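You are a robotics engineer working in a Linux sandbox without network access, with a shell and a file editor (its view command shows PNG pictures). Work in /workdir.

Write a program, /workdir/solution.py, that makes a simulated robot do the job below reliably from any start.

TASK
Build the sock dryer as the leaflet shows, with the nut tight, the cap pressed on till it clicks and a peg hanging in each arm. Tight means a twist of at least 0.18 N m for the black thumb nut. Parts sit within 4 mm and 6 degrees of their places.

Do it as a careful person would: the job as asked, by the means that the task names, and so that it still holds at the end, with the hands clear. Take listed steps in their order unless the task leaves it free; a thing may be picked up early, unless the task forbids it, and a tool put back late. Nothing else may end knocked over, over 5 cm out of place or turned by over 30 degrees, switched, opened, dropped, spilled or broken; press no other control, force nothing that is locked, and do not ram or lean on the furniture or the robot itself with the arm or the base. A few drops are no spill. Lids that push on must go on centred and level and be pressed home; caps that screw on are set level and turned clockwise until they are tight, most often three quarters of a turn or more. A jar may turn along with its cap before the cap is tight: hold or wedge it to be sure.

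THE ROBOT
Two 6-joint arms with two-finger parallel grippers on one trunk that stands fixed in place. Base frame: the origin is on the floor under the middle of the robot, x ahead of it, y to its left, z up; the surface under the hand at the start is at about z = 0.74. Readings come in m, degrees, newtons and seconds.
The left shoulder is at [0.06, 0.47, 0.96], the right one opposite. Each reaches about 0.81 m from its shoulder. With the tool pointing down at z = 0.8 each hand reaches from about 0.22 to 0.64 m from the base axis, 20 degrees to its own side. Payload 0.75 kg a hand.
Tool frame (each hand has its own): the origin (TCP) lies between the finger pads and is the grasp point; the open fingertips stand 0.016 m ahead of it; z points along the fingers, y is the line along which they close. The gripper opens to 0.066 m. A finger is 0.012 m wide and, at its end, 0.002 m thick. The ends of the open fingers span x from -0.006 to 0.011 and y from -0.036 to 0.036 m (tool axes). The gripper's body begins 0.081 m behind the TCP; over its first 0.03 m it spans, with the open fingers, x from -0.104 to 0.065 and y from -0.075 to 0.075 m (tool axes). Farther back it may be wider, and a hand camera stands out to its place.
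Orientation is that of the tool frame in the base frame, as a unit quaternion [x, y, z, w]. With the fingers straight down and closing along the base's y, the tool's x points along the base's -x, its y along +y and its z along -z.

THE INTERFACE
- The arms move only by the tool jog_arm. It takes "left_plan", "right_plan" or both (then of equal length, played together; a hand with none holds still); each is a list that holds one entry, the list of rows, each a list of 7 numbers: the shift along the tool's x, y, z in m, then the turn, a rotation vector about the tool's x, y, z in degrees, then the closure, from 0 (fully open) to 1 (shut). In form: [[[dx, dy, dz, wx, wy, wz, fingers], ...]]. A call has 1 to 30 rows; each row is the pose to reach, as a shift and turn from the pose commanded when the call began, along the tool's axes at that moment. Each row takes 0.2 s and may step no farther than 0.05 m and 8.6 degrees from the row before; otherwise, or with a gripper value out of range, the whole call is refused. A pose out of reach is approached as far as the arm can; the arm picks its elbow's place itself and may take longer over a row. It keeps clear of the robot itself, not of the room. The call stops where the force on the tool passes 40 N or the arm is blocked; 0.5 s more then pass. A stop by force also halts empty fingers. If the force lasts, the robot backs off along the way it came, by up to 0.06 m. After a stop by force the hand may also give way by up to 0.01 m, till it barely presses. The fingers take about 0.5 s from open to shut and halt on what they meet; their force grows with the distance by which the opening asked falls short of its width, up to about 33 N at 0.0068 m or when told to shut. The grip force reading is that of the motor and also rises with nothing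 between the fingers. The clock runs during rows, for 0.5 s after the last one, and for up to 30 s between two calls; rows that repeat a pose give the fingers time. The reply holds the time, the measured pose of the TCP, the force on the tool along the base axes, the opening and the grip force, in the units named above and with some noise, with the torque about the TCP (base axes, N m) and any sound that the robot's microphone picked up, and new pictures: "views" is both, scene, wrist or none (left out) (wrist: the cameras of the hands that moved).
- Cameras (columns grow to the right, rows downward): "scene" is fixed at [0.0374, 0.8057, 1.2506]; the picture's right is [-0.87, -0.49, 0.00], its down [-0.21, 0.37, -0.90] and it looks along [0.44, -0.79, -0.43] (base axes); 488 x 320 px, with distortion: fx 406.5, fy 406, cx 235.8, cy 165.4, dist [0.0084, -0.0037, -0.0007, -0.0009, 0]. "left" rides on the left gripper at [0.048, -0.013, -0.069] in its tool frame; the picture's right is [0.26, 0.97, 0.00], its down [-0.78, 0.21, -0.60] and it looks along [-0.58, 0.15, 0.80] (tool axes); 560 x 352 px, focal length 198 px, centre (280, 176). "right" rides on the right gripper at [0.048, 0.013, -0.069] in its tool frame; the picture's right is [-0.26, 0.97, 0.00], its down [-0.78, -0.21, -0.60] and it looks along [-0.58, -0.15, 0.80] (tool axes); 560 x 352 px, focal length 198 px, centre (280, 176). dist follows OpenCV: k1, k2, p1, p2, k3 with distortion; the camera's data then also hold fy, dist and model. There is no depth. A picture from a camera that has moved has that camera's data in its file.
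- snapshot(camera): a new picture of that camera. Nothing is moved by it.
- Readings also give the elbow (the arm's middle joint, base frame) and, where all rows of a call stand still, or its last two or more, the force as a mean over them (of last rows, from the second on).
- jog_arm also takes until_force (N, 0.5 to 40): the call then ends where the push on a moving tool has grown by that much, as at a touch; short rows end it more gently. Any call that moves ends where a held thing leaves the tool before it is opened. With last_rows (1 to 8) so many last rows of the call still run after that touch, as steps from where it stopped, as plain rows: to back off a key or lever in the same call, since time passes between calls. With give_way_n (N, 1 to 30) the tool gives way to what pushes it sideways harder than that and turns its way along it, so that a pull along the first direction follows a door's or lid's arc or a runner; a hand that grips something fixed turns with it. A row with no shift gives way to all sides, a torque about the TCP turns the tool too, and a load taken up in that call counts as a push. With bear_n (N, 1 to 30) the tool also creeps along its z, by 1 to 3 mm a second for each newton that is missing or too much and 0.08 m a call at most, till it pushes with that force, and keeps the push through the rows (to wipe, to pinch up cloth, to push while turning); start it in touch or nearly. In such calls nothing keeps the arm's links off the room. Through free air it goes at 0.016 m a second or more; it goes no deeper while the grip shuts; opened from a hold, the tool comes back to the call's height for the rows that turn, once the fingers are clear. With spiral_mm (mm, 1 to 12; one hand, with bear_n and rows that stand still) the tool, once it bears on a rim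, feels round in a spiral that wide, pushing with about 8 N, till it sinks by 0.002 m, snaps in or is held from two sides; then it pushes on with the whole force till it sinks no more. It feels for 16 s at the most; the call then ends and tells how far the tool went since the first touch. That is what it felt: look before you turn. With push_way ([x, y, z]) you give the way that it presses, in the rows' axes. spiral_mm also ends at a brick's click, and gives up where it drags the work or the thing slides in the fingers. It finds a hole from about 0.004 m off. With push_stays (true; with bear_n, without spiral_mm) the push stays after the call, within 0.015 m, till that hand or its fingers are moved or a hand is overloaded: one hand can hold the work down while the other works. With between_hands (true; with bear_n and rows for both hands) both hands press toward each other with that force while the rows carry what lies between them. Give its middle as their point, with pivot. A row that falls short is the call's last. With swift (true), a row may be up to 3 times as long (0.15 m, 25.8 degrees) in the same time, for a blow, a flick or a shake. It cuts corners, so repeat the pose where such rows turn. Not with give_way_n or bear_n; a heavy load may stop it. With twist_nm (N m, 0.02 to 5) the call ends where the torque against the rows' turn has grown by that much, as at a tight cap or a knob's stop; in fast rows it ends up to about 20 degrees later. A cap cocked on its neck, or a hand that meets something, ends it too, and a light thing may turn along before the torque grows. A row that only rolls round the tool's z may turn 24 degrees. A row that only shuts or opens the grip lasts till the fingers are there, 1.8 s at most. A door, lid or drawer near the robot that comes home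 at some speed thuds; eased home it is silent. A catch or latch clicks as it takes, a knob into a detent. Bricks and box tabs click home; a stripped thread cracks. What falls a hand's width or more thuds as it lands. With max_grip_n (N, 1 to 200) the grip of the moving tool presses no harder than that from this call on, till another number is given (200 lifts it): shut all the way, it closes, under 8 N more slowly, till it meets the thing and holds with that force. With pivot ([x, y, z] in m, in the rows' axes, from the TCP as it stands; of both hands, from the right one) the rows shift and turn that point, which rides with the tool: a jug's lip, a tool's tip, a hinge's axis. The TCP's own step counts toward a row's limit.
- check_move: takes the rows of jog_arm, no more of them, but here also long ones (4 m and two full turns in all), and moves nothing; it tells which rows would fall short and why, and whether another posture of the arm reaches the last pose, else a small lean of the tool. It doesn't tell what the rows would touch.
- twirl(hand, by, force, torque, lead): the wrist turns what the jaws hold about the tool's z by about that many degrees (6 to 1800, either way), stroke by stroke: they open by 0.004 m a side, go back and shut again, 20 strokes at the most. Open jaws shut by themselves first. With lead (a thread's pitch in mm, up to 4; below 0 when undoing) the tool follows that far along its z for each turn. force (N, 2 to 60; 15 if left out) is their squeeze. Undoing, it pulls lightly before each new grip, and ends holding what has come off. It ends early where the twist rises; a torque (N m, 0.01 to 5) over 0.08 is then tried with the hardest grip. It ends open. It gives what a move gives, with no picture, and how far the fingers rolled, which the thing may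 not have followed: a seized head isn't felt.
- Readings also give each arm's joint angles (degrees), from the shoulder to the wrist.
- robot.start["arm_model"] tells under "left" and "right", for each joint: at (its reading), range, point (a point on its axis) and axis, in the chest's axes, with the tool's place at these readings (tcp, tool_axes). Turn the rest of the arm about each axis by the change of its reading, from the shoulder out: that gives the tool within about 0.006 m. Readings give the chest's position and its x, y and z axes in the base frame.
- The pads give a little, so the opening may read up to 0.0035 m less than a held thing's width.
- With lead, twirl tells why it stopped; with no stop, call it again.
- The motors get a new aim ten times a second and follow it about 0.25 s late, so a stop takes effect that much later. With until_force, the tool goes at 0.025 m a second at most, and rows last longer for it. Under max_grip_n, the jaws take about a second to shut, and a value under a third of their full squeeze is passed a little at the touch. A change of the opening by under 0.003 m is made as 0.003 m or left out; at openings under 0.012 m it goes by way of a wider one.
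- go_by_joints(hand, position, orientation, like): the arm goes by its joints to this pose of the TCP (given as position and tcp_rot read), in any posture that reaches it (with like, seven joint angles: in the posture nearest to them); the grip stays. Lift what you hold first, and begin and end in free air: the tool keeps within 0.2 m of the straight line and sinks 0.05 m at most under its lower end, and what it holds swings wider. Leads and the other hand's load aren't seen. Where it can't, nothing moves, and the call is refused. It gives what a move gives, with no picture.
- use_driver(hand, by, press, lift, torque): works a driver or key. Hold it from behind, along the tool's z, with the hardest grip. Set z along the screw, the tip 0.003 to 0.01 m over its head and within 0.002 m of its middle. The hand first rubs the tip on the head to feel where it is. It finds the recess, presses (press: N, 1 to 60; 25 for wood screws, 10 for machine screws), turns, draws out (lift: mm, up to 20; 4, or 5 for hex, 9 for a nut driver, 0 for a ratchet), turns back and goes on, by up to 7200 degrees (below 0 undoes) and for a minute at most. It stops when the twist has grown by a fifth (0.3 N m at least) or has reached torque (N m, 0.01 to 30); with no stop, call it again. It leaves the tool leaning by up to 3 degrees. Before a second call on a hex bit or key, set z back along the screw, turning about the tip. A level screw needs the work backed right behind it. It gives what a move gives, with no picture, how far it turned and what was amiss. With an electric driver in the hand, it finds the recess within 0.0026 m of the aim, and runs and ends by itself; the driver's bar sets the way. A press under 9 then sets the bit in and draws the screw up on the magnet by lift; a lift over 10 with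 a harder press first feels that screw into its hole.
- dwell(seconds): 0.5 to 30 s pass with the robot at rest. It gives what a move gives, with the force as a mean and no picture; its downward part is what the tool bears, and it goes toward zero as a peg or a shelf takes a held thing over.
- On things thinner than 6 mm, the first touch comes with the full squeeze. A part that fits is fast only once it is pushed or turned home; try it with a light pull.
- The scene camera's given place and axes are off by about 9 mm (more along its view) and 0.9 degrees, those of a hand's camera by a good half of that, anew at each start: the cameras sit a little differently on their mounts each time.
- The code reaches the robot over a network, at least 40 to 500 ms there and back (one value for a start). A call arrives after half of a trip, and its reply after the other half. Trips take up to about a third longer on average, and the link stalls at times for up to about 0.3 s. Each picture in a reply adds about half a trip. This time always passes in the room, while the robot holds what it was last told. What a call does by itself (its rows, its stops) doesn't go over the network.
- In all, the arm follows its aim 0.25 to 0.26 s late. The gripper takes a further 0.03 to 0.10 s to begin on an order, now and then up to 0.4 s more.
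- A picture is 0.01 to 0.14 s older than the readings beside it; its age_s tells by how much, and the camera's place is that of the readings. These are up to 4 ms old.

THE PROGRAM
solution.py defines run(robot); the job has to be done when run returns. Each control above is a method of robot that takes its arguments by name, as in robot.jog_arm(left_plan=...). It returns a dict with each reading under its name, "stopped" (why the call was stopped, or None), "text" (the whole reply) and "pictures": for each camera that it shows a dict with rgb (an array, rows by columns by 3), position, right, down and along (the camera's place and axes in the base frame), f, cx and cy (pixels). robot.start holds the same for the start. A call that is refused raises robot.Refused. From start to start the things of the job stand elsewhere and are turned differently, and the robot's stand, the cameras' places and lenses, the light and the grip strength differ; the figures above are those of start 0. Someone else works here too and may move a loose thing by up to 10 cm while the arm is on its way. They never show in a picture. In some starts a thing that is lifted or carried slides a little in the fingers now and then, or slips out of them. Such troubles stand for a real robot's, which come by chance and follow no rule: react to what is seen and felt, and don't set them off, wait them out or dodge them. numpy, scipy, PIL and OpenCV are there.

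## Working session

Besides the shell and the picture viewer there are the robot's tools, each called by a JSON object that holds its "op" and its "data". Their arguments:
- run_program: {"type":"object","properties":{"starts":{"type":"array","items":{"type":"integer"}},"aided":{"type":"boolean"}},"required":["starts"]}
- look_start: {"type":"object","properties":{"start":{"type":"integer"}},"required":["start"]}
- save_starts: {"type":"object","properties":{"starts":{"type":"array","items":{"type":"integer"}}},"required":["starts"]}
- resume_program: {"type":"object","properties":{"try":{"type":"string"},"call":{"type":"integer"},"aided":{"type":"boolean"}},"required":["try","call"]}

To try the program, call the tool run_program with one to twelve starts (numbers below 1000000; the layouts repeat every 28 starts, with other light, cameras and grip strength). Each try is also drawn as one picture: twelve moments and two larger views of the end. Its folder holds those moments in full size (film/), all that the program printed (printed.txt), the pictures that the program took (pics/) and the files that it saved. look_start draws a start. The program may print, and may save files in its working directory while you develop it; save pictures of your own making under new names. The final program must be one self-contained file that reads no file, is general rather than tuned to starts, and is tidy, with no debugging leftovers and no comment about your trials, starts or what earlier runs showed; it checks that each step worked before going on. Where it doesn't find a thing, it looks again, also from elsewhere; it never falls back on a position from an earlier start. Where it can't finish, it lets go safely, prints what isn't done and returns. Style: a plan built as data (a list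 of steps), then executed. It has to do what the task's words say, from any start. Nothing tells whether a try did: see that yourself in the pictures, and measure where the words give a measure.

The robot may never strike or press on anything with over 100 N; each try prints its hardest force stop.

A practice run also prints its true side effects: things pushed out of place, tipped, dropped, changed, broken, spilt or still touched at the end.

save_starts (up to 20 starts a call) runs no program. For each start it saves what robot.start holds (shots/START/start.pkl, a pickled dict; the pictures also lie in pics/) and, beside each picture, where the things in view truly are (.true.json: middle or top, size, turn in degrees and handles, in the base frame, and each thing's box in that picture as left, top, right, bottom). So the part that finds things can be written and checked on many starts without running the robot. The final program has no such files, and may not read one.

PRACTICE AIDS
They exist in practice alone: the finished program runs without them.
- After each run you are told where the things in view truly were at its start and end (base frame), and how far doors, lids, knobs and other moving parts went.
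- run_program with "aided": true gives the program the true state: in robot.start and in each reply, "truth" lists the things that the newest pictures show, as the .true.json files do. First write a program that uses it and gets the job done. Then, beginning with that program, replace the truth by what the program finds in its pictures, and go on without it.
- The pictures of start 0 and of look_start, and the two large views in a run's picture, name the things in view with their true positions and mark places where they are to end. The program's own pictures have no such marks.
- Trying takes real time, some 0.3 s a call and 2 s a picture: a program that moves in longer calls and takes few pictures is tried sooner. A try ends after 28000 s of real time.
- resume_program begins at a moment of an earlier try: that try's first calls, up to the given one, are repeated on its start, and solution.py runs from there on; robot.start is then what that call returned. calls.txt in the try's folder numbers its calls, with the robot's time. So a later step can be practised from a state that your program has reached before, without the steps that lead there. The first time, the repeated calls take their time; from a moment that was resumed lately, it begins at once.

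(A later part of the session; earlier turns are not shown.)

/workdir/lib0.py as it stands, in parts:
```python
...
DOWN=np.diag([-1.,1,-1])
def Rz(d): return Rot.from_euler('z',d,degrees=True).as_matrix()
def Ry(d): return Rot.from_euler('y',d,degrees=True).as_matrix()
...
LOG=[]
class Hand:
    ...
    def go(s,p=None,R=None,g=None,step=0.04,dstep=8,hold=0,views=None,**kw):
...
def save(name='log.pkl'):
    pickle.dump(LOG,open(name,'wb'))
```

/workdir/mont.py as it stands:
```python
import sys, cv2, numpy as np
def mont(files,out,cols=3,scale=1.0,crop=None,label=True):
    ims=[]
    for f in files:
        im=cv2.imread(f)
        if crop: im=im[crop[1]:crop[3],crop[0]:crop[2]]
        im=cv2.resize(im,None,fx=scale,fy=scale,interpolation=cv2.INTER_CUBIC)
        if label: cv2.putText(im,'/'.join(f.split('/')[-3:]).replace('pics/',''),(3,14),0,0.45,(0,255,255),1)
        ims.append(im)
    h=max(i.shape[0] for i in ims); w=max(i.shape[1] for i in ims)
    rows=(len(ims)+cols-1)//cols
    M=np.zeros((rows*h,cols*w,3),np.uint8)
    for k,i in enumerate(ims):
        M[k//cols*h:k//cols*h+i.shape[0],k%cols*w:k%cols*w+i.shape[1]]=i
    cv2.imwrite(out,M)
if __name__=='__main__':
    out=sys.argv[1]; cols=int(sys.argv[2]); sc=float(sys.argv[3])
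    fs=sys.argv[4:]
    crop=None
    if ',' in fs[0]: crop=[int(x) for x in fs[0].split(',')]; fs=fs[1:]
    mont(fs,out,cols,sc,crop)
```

View /workdir/v/a.png

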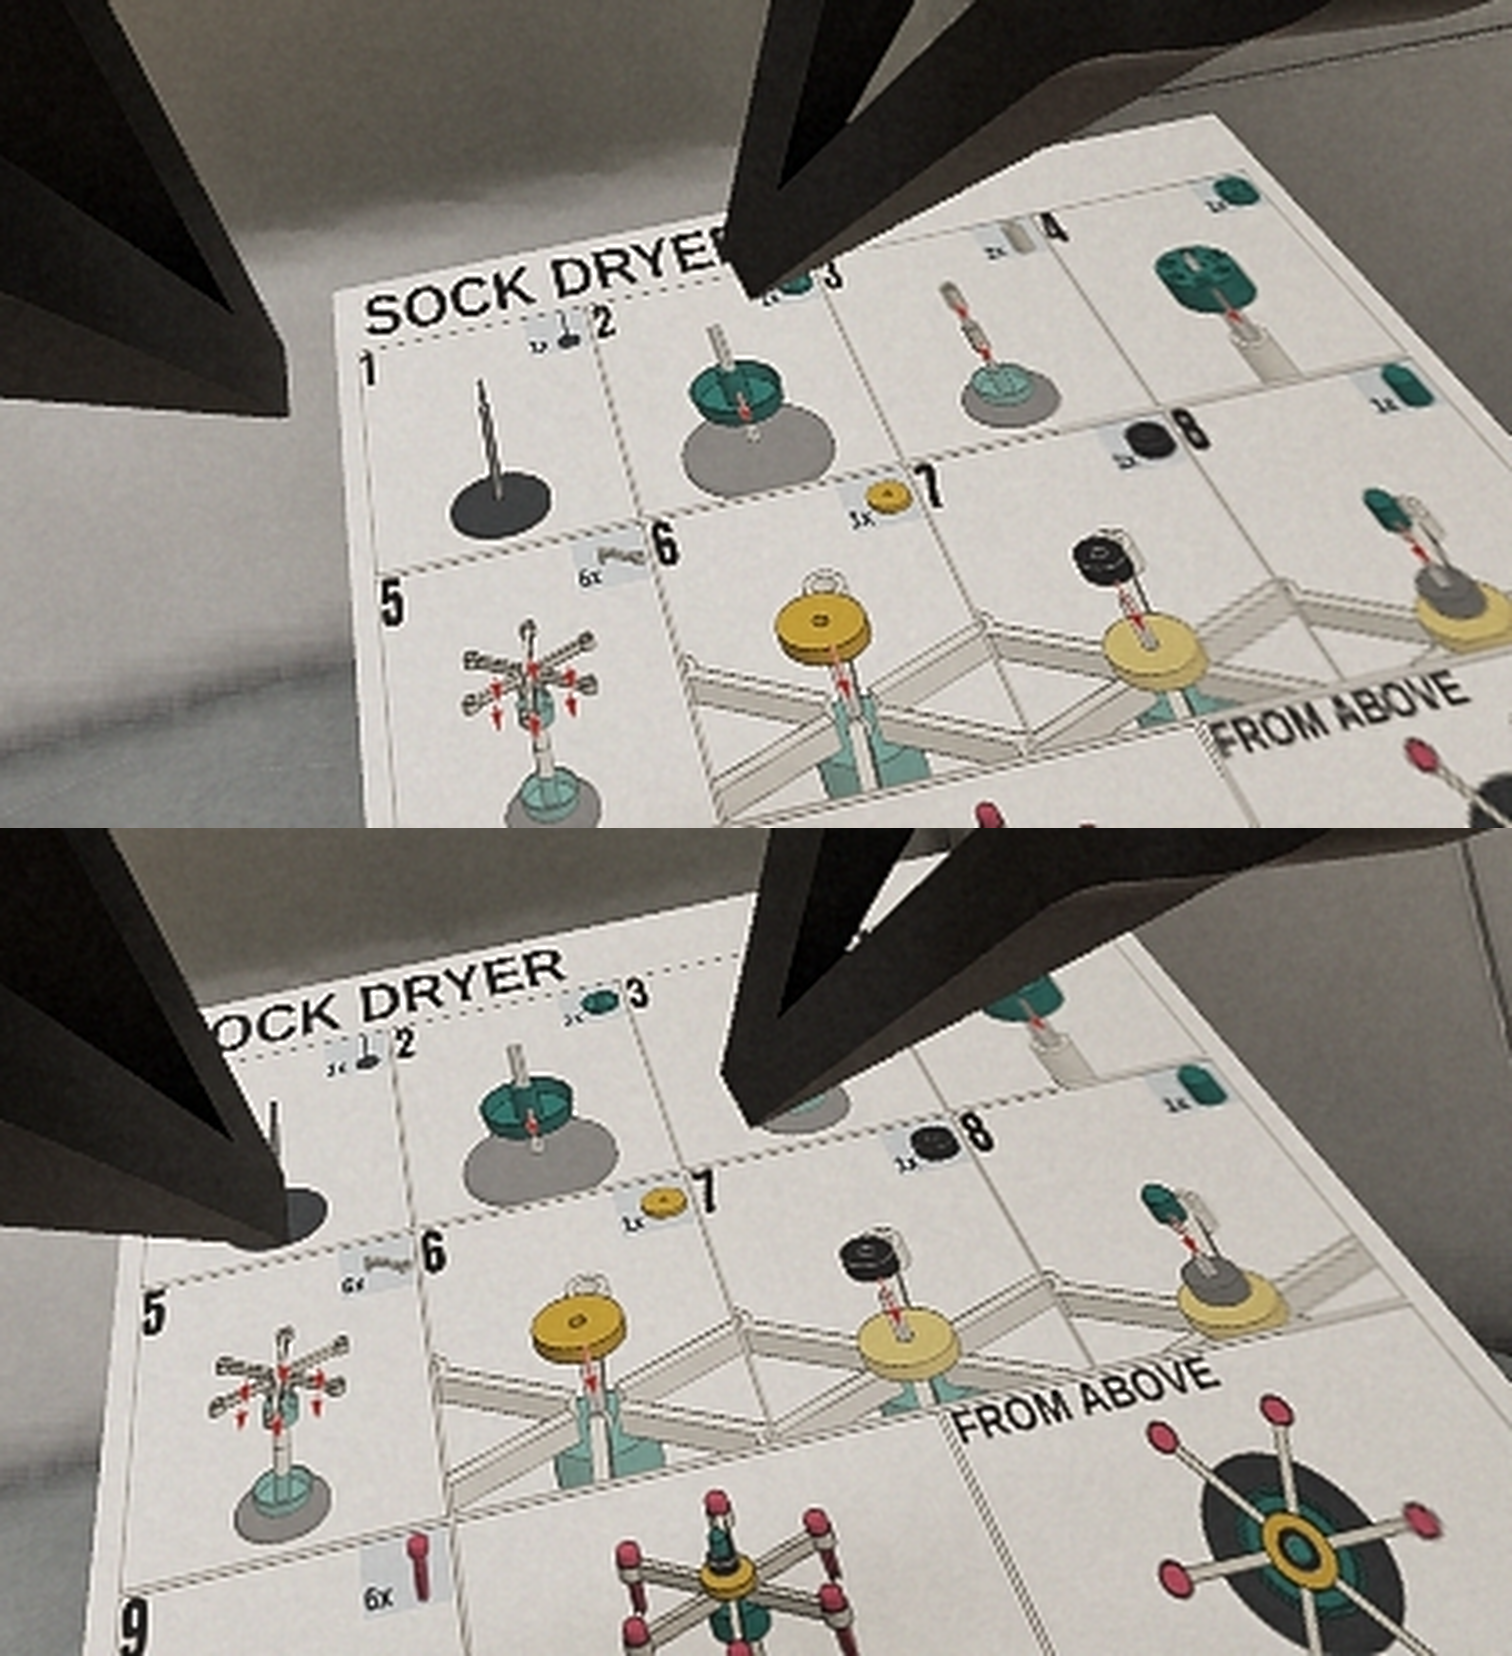

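```bash
cd /workdir; cat > ex2.py <<'E'
def look(h,P,yaw,pitch,dist,off=18,zmin=0.80):
    R=Rz(yaw)@Ry(-pitch)@DOWN
    cam=np.array([0.048,0.013 if h.side=='right' else -0.013,-0.069])
    d=np.array([-np.sin(np.radians(off)),-cam[1]*3,np.cos(np.radians(off))]); d/=np.linalg.norm(d)
    p=np.array(P)-R@(cam+d*dist)
    if p[2]<zmin: print('low',p); p[2]=zmin
    h.go(p,R,views='wrist',hold=2)
def run(robot):
    Rr=Hand(robot,'right'); L=Hand(robot,'left')
    LOG.append(robot.start)
    L.go([0.35,0.35,1.07],DOWN)
    Rr.go([0.36,-0.27,1.0],DOWN,views='wrist')
    hub=[0.339,-0.248,0.773]
    look(Rr,hub,0,0,0.11,off=5)
    look(Rr,hub,30,30,0.11)
    nut=[0.405,-0.31,0.76]
    look(Rr,nut,0,0,0.11,off=5)
    look(Rr,nut,20,35,0.11)
    look(Rr,[0.475,-0.25,0.76],0,20,0.13,zmin=0.84)
    look(Rr,[0.475,-0.25,0.76],-20,35,0.13,zmin=0.82)
    look(Rr,[0.56,-0.30,0.79],0,45,0.12,zmin=0.82)
    look(Rr,[0.56,-0.43,0.79],0,45,0.12,zmin=0.82)
    look(Rr,[0.56,-0.43,0.82],0,0,0.11,zmin=0.85)
    look(Rr,[0.56,-0.30,0.82],0,0,0.11,zmin=0.85)
    Rr.go([0.42,-0.27,1.02],DOWN,views='wrist')
    m=[0.465,-0.07,0.95]
    look(Rr,m,30,0,0.13,off=5,zmin=1.0)
    look(Rr,m,30,30,0.13,zmin=0.98)
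    look(Rr,m,50,60,0.14,zmin=0.92)
    look(Rr,[0.465,-0.07,0.88],60,55,0.14,zmin=0.85)
    look(Rr,[0.465,-0.07,0.78],60,35,0.16,zmin=0.82)
    Rr.go([0.36,-0.27,1.0],DOWN,views='wrist')
    for P,zm in [([0.388,0.349,0.78],0.82),([0.296,0.277,0.79],0.82),([0.399,0.18,0.76],0.81),([0.529,0.358,0.755],0.81),([0.534,0.187,0.78],0.81)]:
        look(L,P,0,0,0.115,off=10,zmin=zm)
        look(L,P,-60,35,0.125,zmin=zm)
    look(L,[0.534,0.279,0.77],-85,45,0.125,zmin=0.81)
    L.go([0.45,0.3,1.0],DOWN,views='wrist')
    L.go([0.40,0.1,1.05],Rz(-40)@DOWN,views='both')
    save()
E
cat lib0.py ex2.py > solution.py
```

```text
(no output)
```

{"op": "run_program", "data": {"starts": [0]}}

```text
start 0: the program ran to its end; ended at 64 s after 32 calls; force stops 0; side effects: none; picture: runs/005_start0/film.png
truly, at the start (base frame, m): peg dish middle [0.388, 0.349, 0.77], turned -117.0 degrees; mast sleeve middle [0.296, 0.277, 0.77], turned 25.0 degrees; mast sleeve middle [0.618, 0.274, 0.77], turned -71.0 degrees; dryer hub middle [0.339, -0.248, 0.761], turned 121.0 degrees; dryer arm middle [0.529, 0.358, 0.754], turned -111.0 degrees; hanging peg middle [0.561, -0.255, 0.789], turned -90.0 degrees; dryer arm middle [0.534, 0.279, 0.768], turned 0.0 degrees; hanging peg middle [0.561, -0.302, 0.789], turned -90.0 degrees; dryer arm middle [0.399, 0.18, 0.757], turned -171.0 degrees; hanging peg middle [0.561, -0.349, 0.789], turned -90.0 degrees; dryer arm middle [0.534, 0.187, 0.768], turned 0.0 degrees; hanging peg middle [0.561, -0.396, 0.789], turned -90.0 degrees; dryer arm middle [0.651, 0.099, 0.748], turned -77.0 degrees; hanging peg middle [0.561, -0.443, 0.789], turned -90.0 degrees; dryer arm middle [0.534, 0.095, 0.768], turned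 0.0 degrees; hanging peg middle [0.561, -0.49, 0.789], turned -90.0 degrees
truly, at the end (base frame, m): peg dish middle [0.388, 0.349, 0.77], turned -117.0 degrees; mast sleeve middle [0.296, 0.277, 0.77], turned 25.0 degrees; mast sleeve middle [0.618, 0.274, 0.77], turned -71.0 degrees; dryer hub middle [0.34, -0.247, 0.761], turned 123.0 degrees; dryer arm middle [0.529, 0.358, 0.754], turned -111.0 degrees; hanging peg middle [0.561, -0.255, 0.789], turned -90.0 degrees; dryer arm middle [0.534, 0.279, 0.768], turned 0.0 degrees; hanging peg middle [0.561, -0.302, 0.789], turned -90.0 degrees; dryer arm middle [0.399, 0.18, 0.757], turned -171.0 degrees; hanging peg middle [0.561, -0.349, 0.789], turned -90.0 degrees; dryer arm middle [0.534, 0.187, 0.768], turned 0.0 degrees; hanging peg middle [0.561, -0.396, 0.789], turned -90.0 degrees; dryer arm middle [0.651, 0.099, 0.748], turned -77.0 degrees; hanging peg middle [0.561, -0.443, 0.789], turned -90.0 degrees; dryer arm middle [0.534, 0.095, 0.768], turned 0.0 degrees; hanging peg middle [0.561, -0.49, 0.789], turned -90.0 degrees
42 -0.27  1.02] err [-271.6   72.9 -157.6] [  6.9 -35.3  21.7] F [-0.1, 1.3, -0.8] w 0.0659 None
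right t 21.2 cmd [ 0.5007 -0.0585  1.0104] err [-366.4313   79.7317 -108.2069] [  6.8 -35.2  21.1] F [0.3, -2.8, 0.2] w 0.0659 None
right t 23.0 cmd [ 0.4512 -0.0871  1.0012] err [-337.4427   72.804  -131.1651] [  7.2 -35.   21. ] F [0.0, 1.0, 0.3] w 0.0659 None
right t 24.2 cmd [ 0.4367 -0.1155  0.9862] err [-323.4594   96.2116 -119.1547] [ -5.5 -18.7   3. ] F [-1.2, 1.3, 3.6] w 0.0659 None
right t 25.1 cmd [ 0.4467 -0.1168  0.9206] err [-333.6695   97.6376  -53.5435] [  0.5 -21.9  -6.2] F [-0.6, 1.2, 4.0] w 0.0659 None
right t 25.9 cmd [ 0.4465 -0.1156  0.8472] err [-333.3642   96.3345   19.7726] [ 17.  -32.6  -2.7] F [-0.9, 1.3, 4.0] w 0.0659 None
right t 28.6 cmd [ 0.36 -0.27  1.  ] err [-394.1   73.9 -105.9] [ 16.3 -33.6  -2.5] F [-1.8, 1.9, -0.1] w 0.0659 None
left t 31.0 cmd [0.416  0.3575 0.8242] err [ 0.9544 -2.6184  3.3331] [-0.2 -0.1 -0.1] F [-0.3, 0.3, 1.8] w 0.0659 None
left t 33.9 cmd [0.3846 0.3711 0.8262] err [ 3.2891 -2.2275  4.0201] [-0.4 -0.7  0. ] F [0.4, -0.8, 0.7] w 0.0659 None
left t 36.8 cmd [0.324  0.2855 0.8342] err [-0.5456  0.3816  2.1331] [-0.1 -0.1  0.1] F [-2.6, 1.1, 0.0] w 0.0659 None
left t 39.6 cmd [0.2926 0.2991 0.8362] err [ 3.0891 -1.6275  1.6201] [-0.1 -0.7  0.2] F [0.7, -0.2, -0.8] w 0.0659 None
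low [0.427  0.1885 0.8042]
left t 42.5 cmd [0.427  0.1885 0.81  ] err [-0.6456  1.7816  1.2   ] [ 0.1 -0.1 -0.1] F [-2.7, 2.3, 0.1] w 0.0659 None
low [0.3956 0.2021 0.8062]
left t 45.4 cmd [0.3956 0.2021 0.81  ] err [ 1.1891 -1.0275 -3.9   ] [0.2 0.4 0.2] F [2.4, -1.7, -2.5] w 0.0659 None
low [0.557  0.3665 0.7992]
left t 48.2 cmd [0.557  0.3665 0.81  ] err [-1.9456 -1.5184  0.4   ] [-0.2  0.2  0.1] F [-3.5, 0.6, 1.3] w 0.0659 None
low [0.5256 0.3801 0.8012]
left t 51.1 cmd [0.5256 0.3801 0.81  ] err [ 1.9891 -1.7275 -1.5   ] [-0.4  0.2  0.1] F [1.6, -0.2, -0.5] w 0.0659 None
left t 54.1 cmd [0.562  0.1955 0.8242] err [-0.1456 -1.2184  0.3331] [ 0.1  0.3 -0.1] F [-4.8, 2.6, 0.9] w 0.0659 None
left t 57.0 cmd [0.5306 0.2091 0.8262] err [-2.0109 -0.7275 -9.9799] [ 0.2  1.1 -0.3] F [3.5, -0.1, -1.4] w 0.0659 None
left t 58.8 cmd [0.5396 0.3082 0.8119] err [-0.5086 -0.3595  0.5435] [-0.2  0.3  0.3] F [-3.3, -0.1, 0.9] w 0.0659 None
left t 61.9 cmd [0.45 0.3  1.  ] err [-1.1  1.8 -3. ] [-0.1  0.2  0.1] F [-1.5, 0.2, -1.1] w 0.0659 None
left t 63.8 cmd [0.4  0.1  1.05] err [-0.9 -0.1  0.8] [0.1 0.1 0.1] F [-2.9, 3.4, -1.6] w 0.0659 None
```

```bash
cd /workdir; d=$(ls -d runs/* | tail -1); echo $d; ls $d/pics/*.png | wc -l; python3 mont.py v/a.png 3 1.1 $(ls $d/pics/*right.png | tail -n +2 | head -18);  python3 mont.py v/b.png 3 1.1 $(ls $d/pics/*left.png | tail -n +2)
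```

```text
runs/005_start0
35
```

```bash
cd /workdir; head -14 runs/005_start0/printed.txt | cut -c1-260
```

```text
left t 1.0 cmd [0.35 0.35 1.07] err [ 1.7 -0.7 -1.4] [0.2 0.6 0. ] F [2.0, 0.3, 2.3] w 0.0659 None
right t 2.6 cmd [ 0.36 -0.27  1.  ] err [ 1.1  1.7 -3.7] [-0.2  0.5 -0.1] F [2.0, 0.4, 0.1] w 0.0659 None
right t 4.7 cmd [ 0.3774 -0.2567  0.8135] err [1.3798 3.4133 4.7018] [ 0.6 -0.3  0.1] F [0.0, 0.2, 0.2] w 0.0659 None
right t 7.1 cmd [ 0.3385 -0.2584  0.8108] err [ 1.2058  2.8532 -1.0927] [ 0.3  0.1 -0.4] F [2.5, 1.8, -0.6] w 0.0659 None
right t 7.9 cmd [ 0.4434 -0.3187  0.8005] err [-104.5202   60.8133    8.1018] [  7.8 -28.7  28.7] F [0.8, 0.7, -1.1] w 0.0659 None
low [ 0.3996 -0.3212  0.7972]
right t 8.8 cmd [ 0.3996 -0.3212  0.8   ] err [-59.129   64.4274   9.8   ] [-1.8  4.6  9.6] F [1.3, 0.2, -1.6] w 0.0659 None
low [ 0.4637 -0.2579  0.8139]
right t 9.7 cmd [ 0.4637 -0.2579  0.84  ] err [-123.6294    0.8339  -30.4   ] [ 3.  -9.6 29. ] F [-0.2, 0.0, -1.5] w 0.0659 None
low [ 0.4489 -0.249   0.8092]
right t 11.7 cmd [ 0.4489 -0.249   0.82  ] err [-118.5373   -0.943   -26.8   ] [  3.2 -10.1  29.4] F [1.2, 0.4, 0.6] w 0.0659 None
right t 13.0 cmd [ 0.5359 -0.3083  0.8296] err [-142.2919   49.4236  -22.2882] [ 2.4 -5.9 22.2] F [-1.5, -0.7, 0.3] w 0.0659 None
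right t 13.8 cmd [ 0.5359 -0.4383  0.8296] err [-132.0919  163.4236  -22.9882] [ 1.6 -5.8 21.8] F [0.6, 0.4, -1.5] w 0.0659 None
right t 15.2 cmd [ 0.574  -0.4387  0.8555] err [-164.334   165.1133  -45.9367] [  7.  -34.   21.4] F [-0.5, 0.5, -1.0] w 0.0659 None
```

View /workdir/v/b.png

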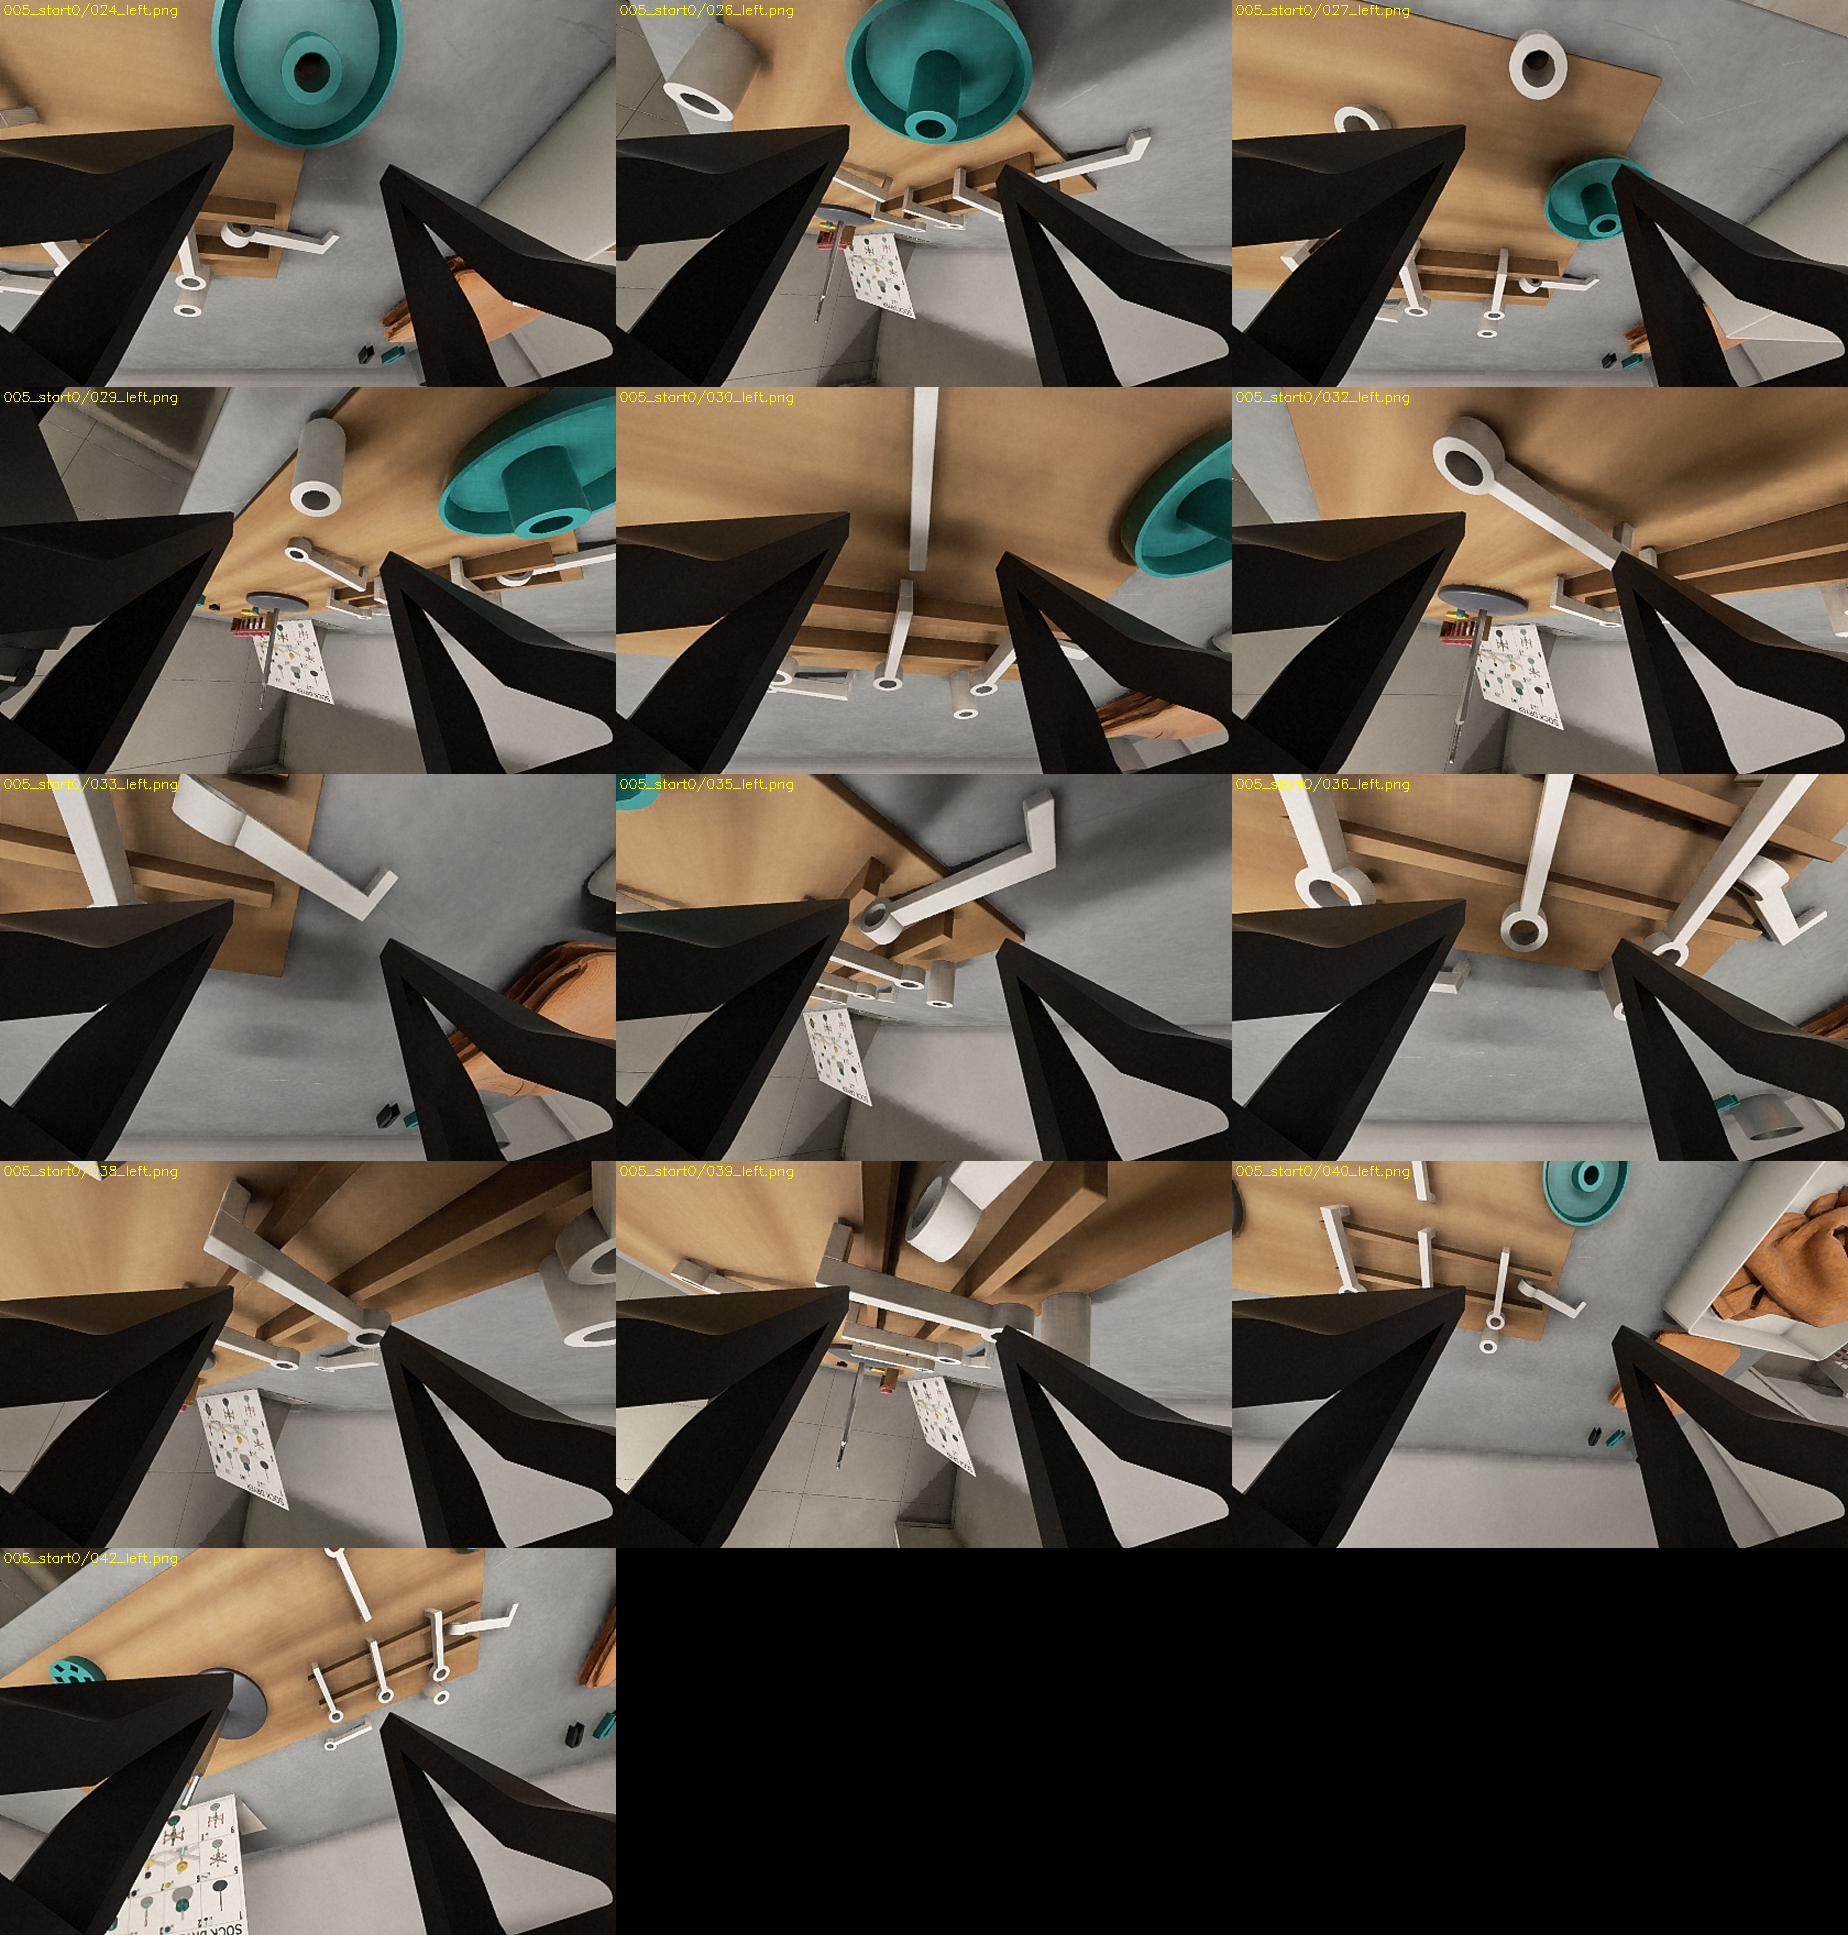

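```bash
cd /workdir; python3 -c "
import pickle
L=pickle.load(open('runs/005_start0/log.pkl','rb'))
for r in L[4:10]:
    print('\n'.join(l for l in r['text'].split('\n') if not l.startswith('left') and not l.startswith('chest'))); print([k for k in r if not k.startswith(('left','right_','chest'))]); print()
"
```

```text
time_s: 7.1
right_position: [0.3397, -0.2555, 0.8097]
right_tcp_rot: [-0.246, 0.934, 0.069, 0.25]
right_contact_force: [2.5, 1.8, -0.6]
right_mean force: [1.64, 1.24, -1.12]
right_torque: [-0.07, -0.08, -0.05]
right_width: 0.0659
right_grip_force: 0.1
right_joint angles: [40.4, 9.7, 0.0, 141.6, -99.8, 5.2, 109.4]
right_elbow: [0.1429, -0.399, 1.2459]
right joints allow a turn about the tool's z of: [70.0, -290.0]
['stopped', 'text', 'time_s', "right joints allow a turn about the tool's z of", 'pictures', 'side', 'cp', 'cR']

time_s: 7.9
right_position: [0.3389, -0.2579, 0.8086]
right_tcp_rot: [-0.245, 0.936, 0.067, 0.245]
right_contact_force: [0.8, 0.7, -1.1]
right_torque: [-0.03, -0.05, 0.0]
right_width: 0.0659
right_grip_force: 0.1
right_joint angles: [40.0, 9.7, 0.0, 141.6, -93.5, 4.9, 102.8]
right_elbow: [0.1442, -0.4, 1.2462]
right hand out of reach, approached as far as the arm can: row 1 (row 1: the arm can't take that pose from this posture; short by 0.018 m and 6.0 degrees)
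right joints allow a turn about the tool's z of: [80.0, -280.0]
['stopped', 'text', 'time_s', 'right hand out of reach, approached as far as the arm can', "right joints allow a turn about the tool's z of", 'pictures', 'side', 'cp', 'cR']

time_s: 8.8
right_position: [0.3405, -0.2568, 0.8098]
right_tcp_rot: [-0.246, 0.934, 0.069, 0.25]
right_contact_force: [1.3, 0.2, -1.6]
right_torque: [0.08, 0.03, 0.03]
right_width: 0.0659
right_grip_force: 0.0
right_joint angles: [40.0, 9.7, 0.0, 141.6, -99.8, 5.0, 109.0]
right_elbow: [0.1429, -0.4001, 1.246]
right hand out of reach, approached as far as the arm can: row 1 (row 1: the arm can't take that pose from this posture; short by 0.006 m and 6.0 degrees)
right joints allow a turn about the tool's z of: [70.0, -300.0]
['stopped', 'text', 'time_s', 'right hand out of reach, approached as far as the arm can', "right joints allow a turn about the tool's z of", 'pictures', 'side', 'cp', 'cR']

time_s: 9.7
right_position: [0.3401, -0.2571, 0.8096]
right_tcp_rot: [-0.242, 0.935, 0.069, 0.249]
right_contact_force: [-0.2, 0.0, -1.5]
right_torque: [0.01, 0.01, 0.01]
right_width: 0.0659
right_grip_force: 0.1
right_joint angles: [40.0, 9.7, 0.0, 141.6, -98.4, 5.0, 108.1]
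right_elbow: [0.1429, -0.4001, 1.246]
right hand out of reach, approached as far as the arm can: row 1 (row 1: the arm can't take that pose from this posture; short by 0.021 m and 5.0 degrees)
right joints allow a turn about the tool's z of: [80.0, -280.0]
['stopped', 'text', 'time_s', 'right hand out of reach, approached as far as the arm can', "right joints allow a turn about the tool's z of", 'pictures', 'side', 'cp', 'cR']

time_s: 11.7
right_position: [0.3304, -0.2499, 0.7932]
right_tcp_rot: [-0.066, 0.922, 0.065, 0.376]
right_contact_force: [1.2, 0.4, 0.6]
right_mean force: [0.06, 0.53, 0.51]
right_torque: [0.0, 0.04, 0.0]
right_width: 0.0659
right_grip_force: 0.0
right_joint angles: [54.3, 18.7, 0.0, 146.5, -126.6, 34.6, 168.9]
right_elbow: [0.1492, -0.346, 1.2249]
right joints allow a turn about the tool's z of: [0.0, -120.0]
['stopped', 'text', 'time_s', "right joints allow a turn about the tool's z of", 'pictures', 'side', 'cp', 'cR']

time_s: 13.0
right_position: [0.3936, -0.2589, 0.8073]
right_tcp_rot: [-0.17, 0.886, 0.093, 0.422]
right_contact_force: [-1.5, -0.7, 0.3]
right_torque: [-0.02, -0.03, -0.03]
right_width: 0.0659
right_grip_force: 0.2
right_joint angles: [38.1, 20.2, 0.0, 143.8, -160.2, 35.9, 174.7]
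right_elbow: [0.1859, -0.3711, 1.221]
right hand out of reach, approached as far as the arm can: row 3 (row 3: joint 6 at its end (1 is at the shoulder); short by 0.036 m and 8.0 degrees)
right joints allow a turn about the tool's z of: [0.0, -350.0]
['stopped', 'text', 'time_s', 'right hand out of reach, approached as far as the arm can', "right joints allow a turn about the tool's z of", 'pictures', 'side', 'cp', 'cR']
```

View /workdir/v/a.png

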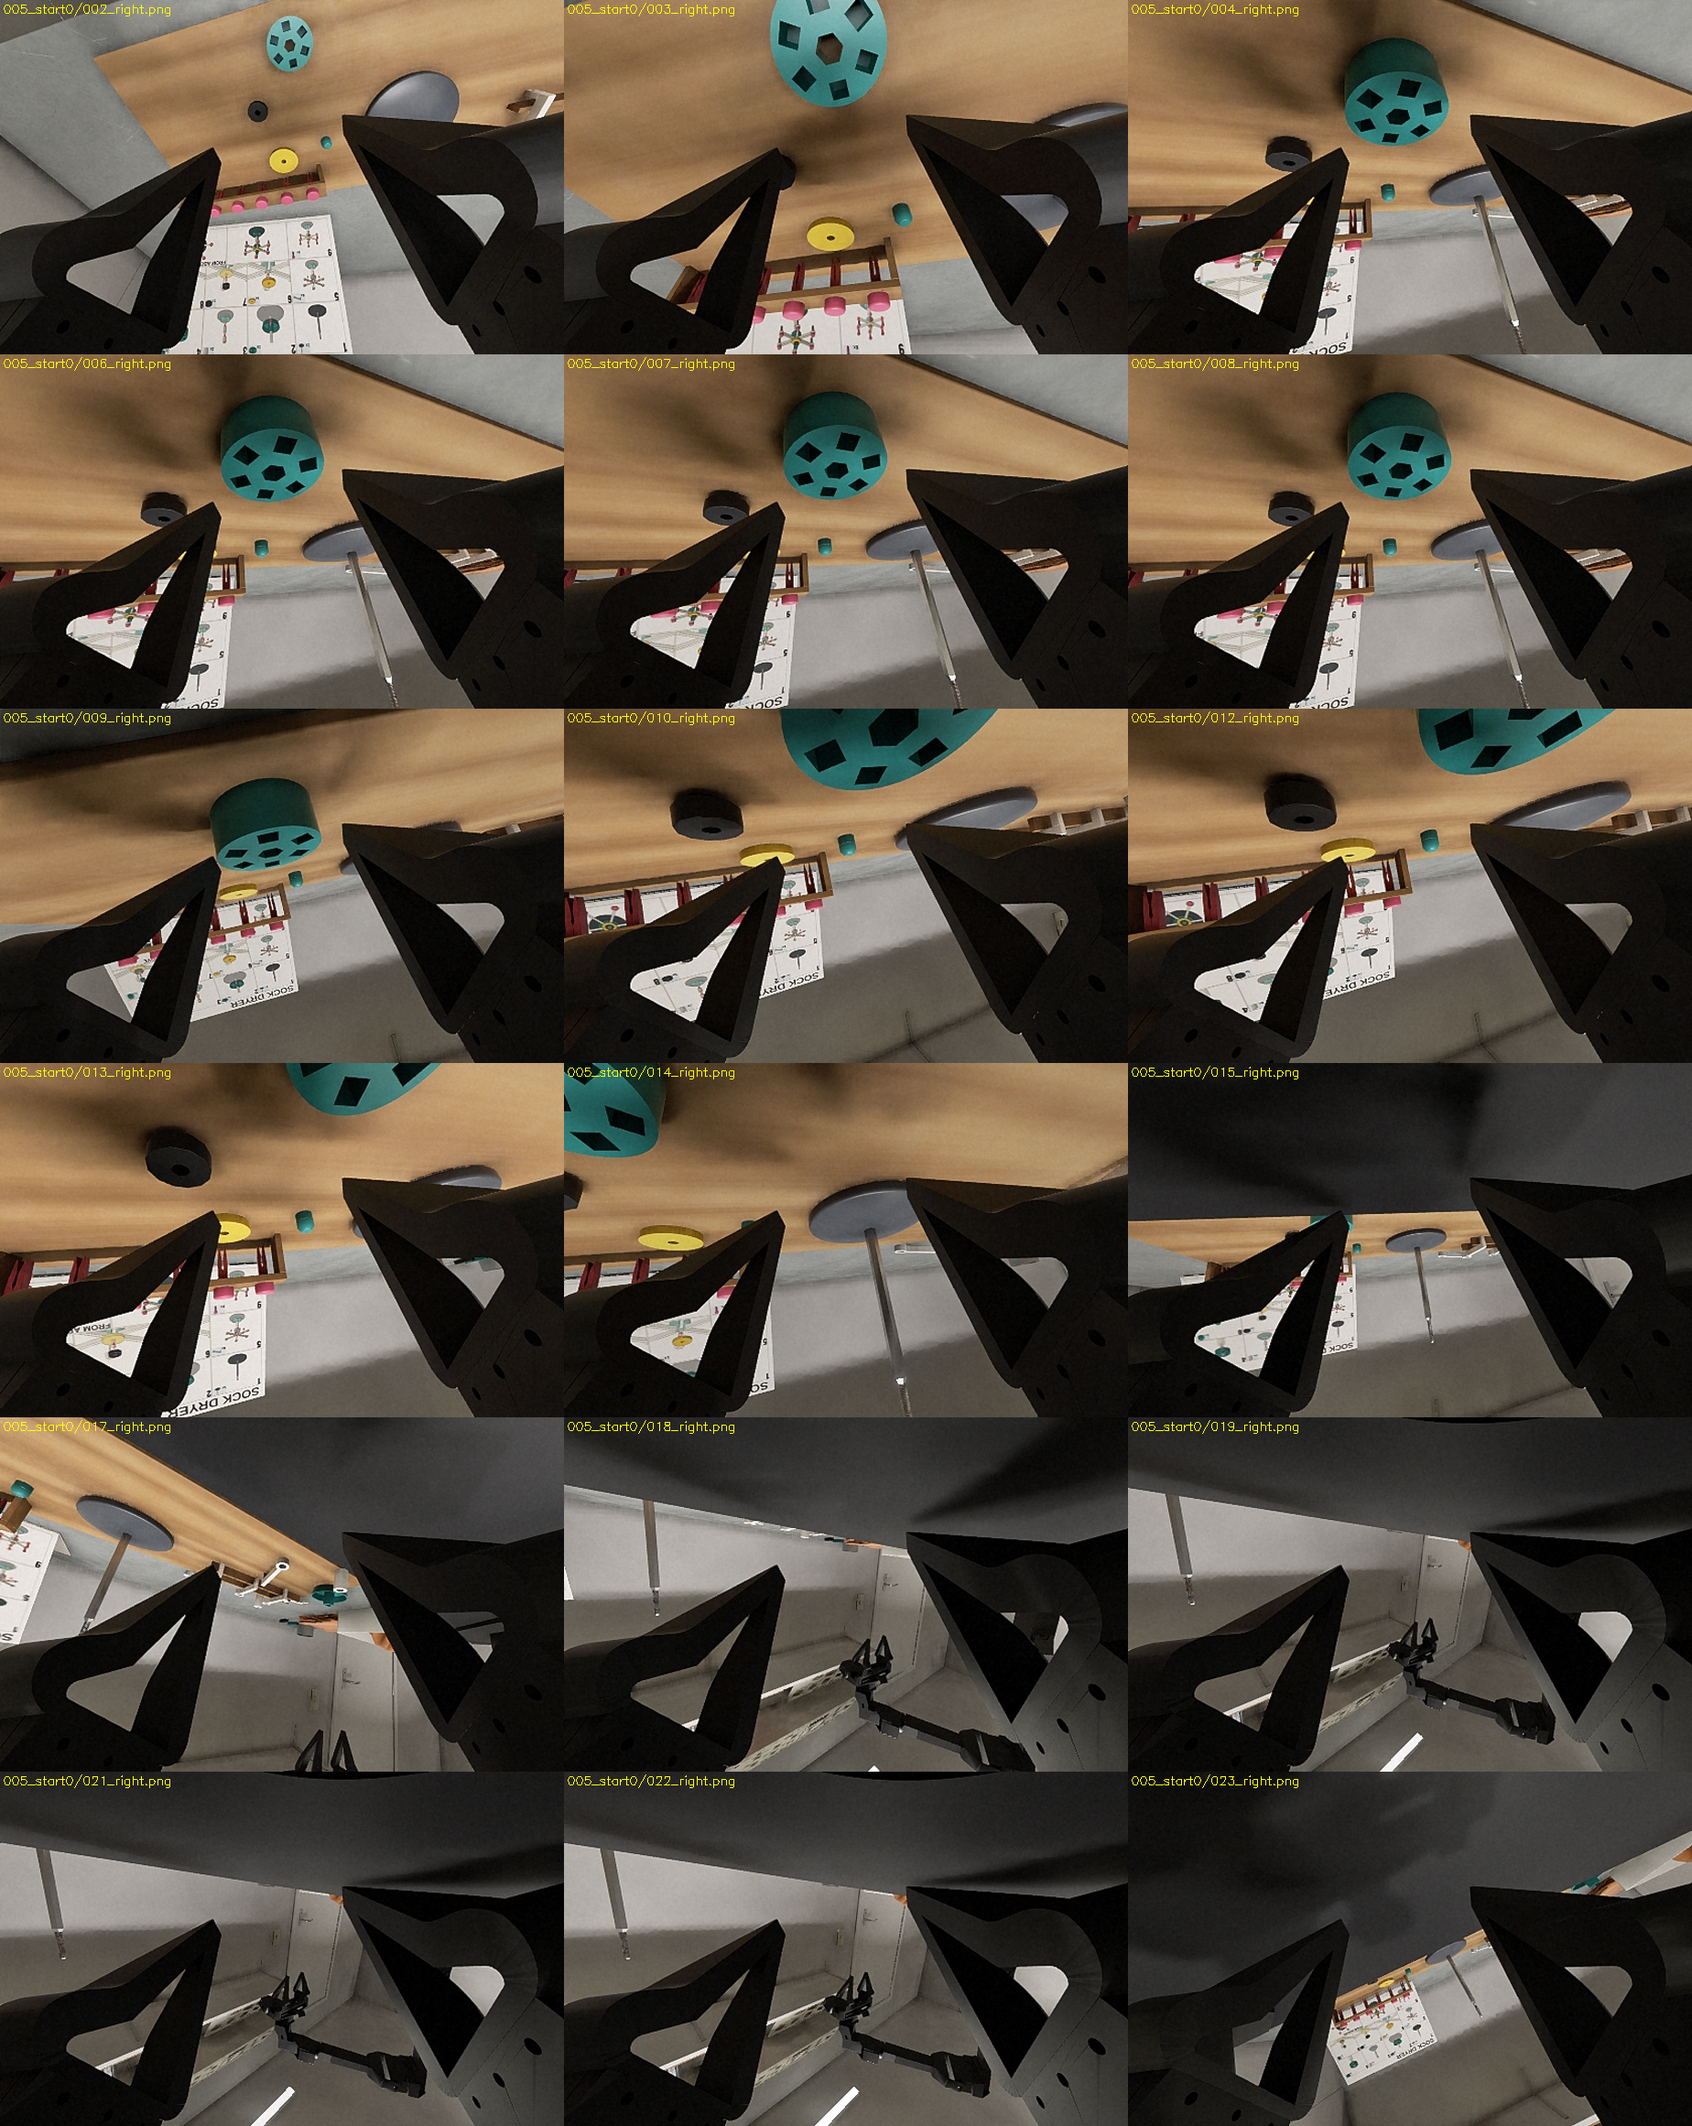

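```bash
cd /workdir; cat > kin0.py <<'E'
import numpy as np
from scipy.spatial.transform import Rotation as Rot
np.set_printoptions(precision=4,suppress=True,linewidth=200)
def rx(a): c,s=np.cos(a),np.sin(a); return np.array([[1,0,0],[0,c,-s],[0,s,c]])
def ry(a): c,s=np.cos(a),np.sin(a); return np.array([[c,0,s],[0,1,0],[-s,0,c]])
def rz(a): c,s=np.cos(a),np.sin(a); return np.array([[c,-s,0],[s,c,0],[0,0,1]])
SH={'left':np.array([.06,.47,.96]),'right':np.array([.06,-.47,.96])}
SG={'left':np.array([-1,1,1,-1,1,-1]),'right':np.ones(6)}
UP=np.array([0.05955,0,0.3]); FORE=0.3; HAND=0.1998
T0=np.array([[0,0,1.],[0,1,0],[-1,0,0]])
def q_of(r,side):
    q=np.radians(np.array(r[side+'_joint angles'])[[0,1,3,4,5,6]])*SG[side]; return q
def fk(q,side):
    R=rz(q[0])@ry(q[1]); p=SH[side]+R@UP
    R=R@ry(q[2]-np.pi/2); p=p+R[:,0]*FORE
    R=R@rx(q[3])@ry(q[4])@rx(q[5]); p=p+R[:,0]*HAND
    return p,R@T0
def ik(p,R,side,near=None):
    w=p-R[:,2]*HAND-SH[side]
    q0=np.arctan2(w[1],w[0]); r=np.hypot(w[0],w[1]); d=np.hypot(r,w[2]); L=np.linalg.norm(UP)
    c=(L*L+d*d-FORE**2)/(2*L*d)
    if abs(c)>1: return None
    lean=np.arctan2(r,w[2])-np.arccos(c)
    q1=lean-np.arctan2(UP[0],UP[2])
    pitch=np.arctan2(-(w[2]-L*np.cos(lean)),r-L*np.sin(lean))
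    q2=pitch+np.pi/2-q1
    M=(rz(q0)@ry(pitch)).T@R@T0.T
    q4=np.arccos(np.clip(M[0,0],-1,1)); q3=np.arctan2(M[1,0],-M[2,0]); q5=np.arctan2(M[0,1],M[0,2])
    q=np.array([q0,q1,q2,q3,q4,q5])
    if near is not None:
        b=q+np.array([0,0,0,np.pi,-2*q4,np.pi]); b=(b+np.pi)%(2*np.pi)-np.pi
        if np.abs(b-near).sum()<np.abs(q-near).sum(): q=b
    return q
E
python3 -c "
from kin0 import *
import pickle
for run in ['004','005']:
  L=pickle.load(open(f'runs/{run}_start0/log.pkl','rb'))
  last={s:q_of(L[0],s) for s in SH}
  for r in L[1:]:
    s=r['side']; q=q_of(r,s); p,R=fk(q,s); Rm=Rot.from_quat(r[s+'_tcp_rot']).as_matrix()
    qc=ik(r['cp'],r['cR'],s,q)
    e=np.degrees(q-qc)
    if np.abs(e).max()<5: print(s[0],((p-r[s+'_position'])*1000).round(1),Rot.from_matrix(R@Rm.T).as_rotvec(degrees=True).round(1),'dq',np.degrees(q-last[s]).round(0),'err',e.round(2))
    last[s]=q
"
```

```text
r [-0.  -0.3  0.1] [ 0.  -0.1  0. ] dq [-21. -13.   6.   0.   7. -20.] err [-0.11  0.95  0.33  0.2  -0.18 -0.01]
r [-0.1  0.1  0.2] [-0.  -0.1  0.1] dq [-12. -13.  24. -19. -48.  -2.] err [-0.16  0.72  0.01  1.43 -0.06 -0.44]
r [ 0.2 -0.2 -0.2] [-0.   0.1  0.1] dq [  2.  20. -14. -27. -16.  25.] err [-0.22 -0.46  0.91  0.87 -0.24 -0.5 ]
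r [-0.   0.3  0.2] [0.1 0.1 0. ] dq [-10.  -3.   6.  12.  -8. -16.] err [-0.09  1.16 -0.14  1.45  0.04 -0.56]
r [-0.1  0.4 -0.5] [-0.1  0.1  0.1] dq [-11.  -2.   3.  31.  -4. -36.] err [-0.05  1.31 -0.04  2.62  0.17 -1.71]
r [0.1 0.3 0.2] [-0.   0.   0.2] dq [ 11.   1.  -2. -55.   7.  61.] err [ 0.01 -0.38  0.64  1.93 -0.59 -1.29]
r [-0.2 -0.3 -0.2] [-0.1  0.  -0.1] dq [10.  4. -6. -1.  9.  7.] err [-0.02 -0.53  0.74  1.01 -0.45 -0.51]
r [-0.  -0.1 -0.4] [ 0.  0. -0.] dq [ 10. -12. -15.  64.  70. -45.] err [-0.21  0.55  1.03  0.2  -0.48 -0.51]
l [-0.   0.1  0.1] [-0.1  0.  -0. ] dq [ 7. -6.  7. -0. -1.  6.] err [ 0.08  0.73 -0.51 -0.1   0.39  0.08]
r [ 0.1 -0.4 -0.3] [ 0.  0. -0.] dq [-20. -21.  25.   0.  -4. -19.] err [ 0.01  0.79 -0.19  0.1  -0.1   0.11]
r [-0.1 -0.  -0.3] [-0.1  0.1  0.1] dq [  0.  19.  12.   0. -31.  -0.] err [ 0.2  -0.4  -0.45  0.3   0.35 -0.2 ]
r [-0.4 -0.2 -0.2] [-0.1  0.  -0. ] dq [   6.  -11.   30. -100.  -42.   76.] err [ 0.29  0.55 -0.45 -0.63  0.1   1.42]Traceback (most recent call last):
  File "<string>", line 10, in <module>
    e=np.degrees(q-qc)
                 ~^~~
TypeError: unsupported operand type(s) for -: 'float' and 'NoneType'
```

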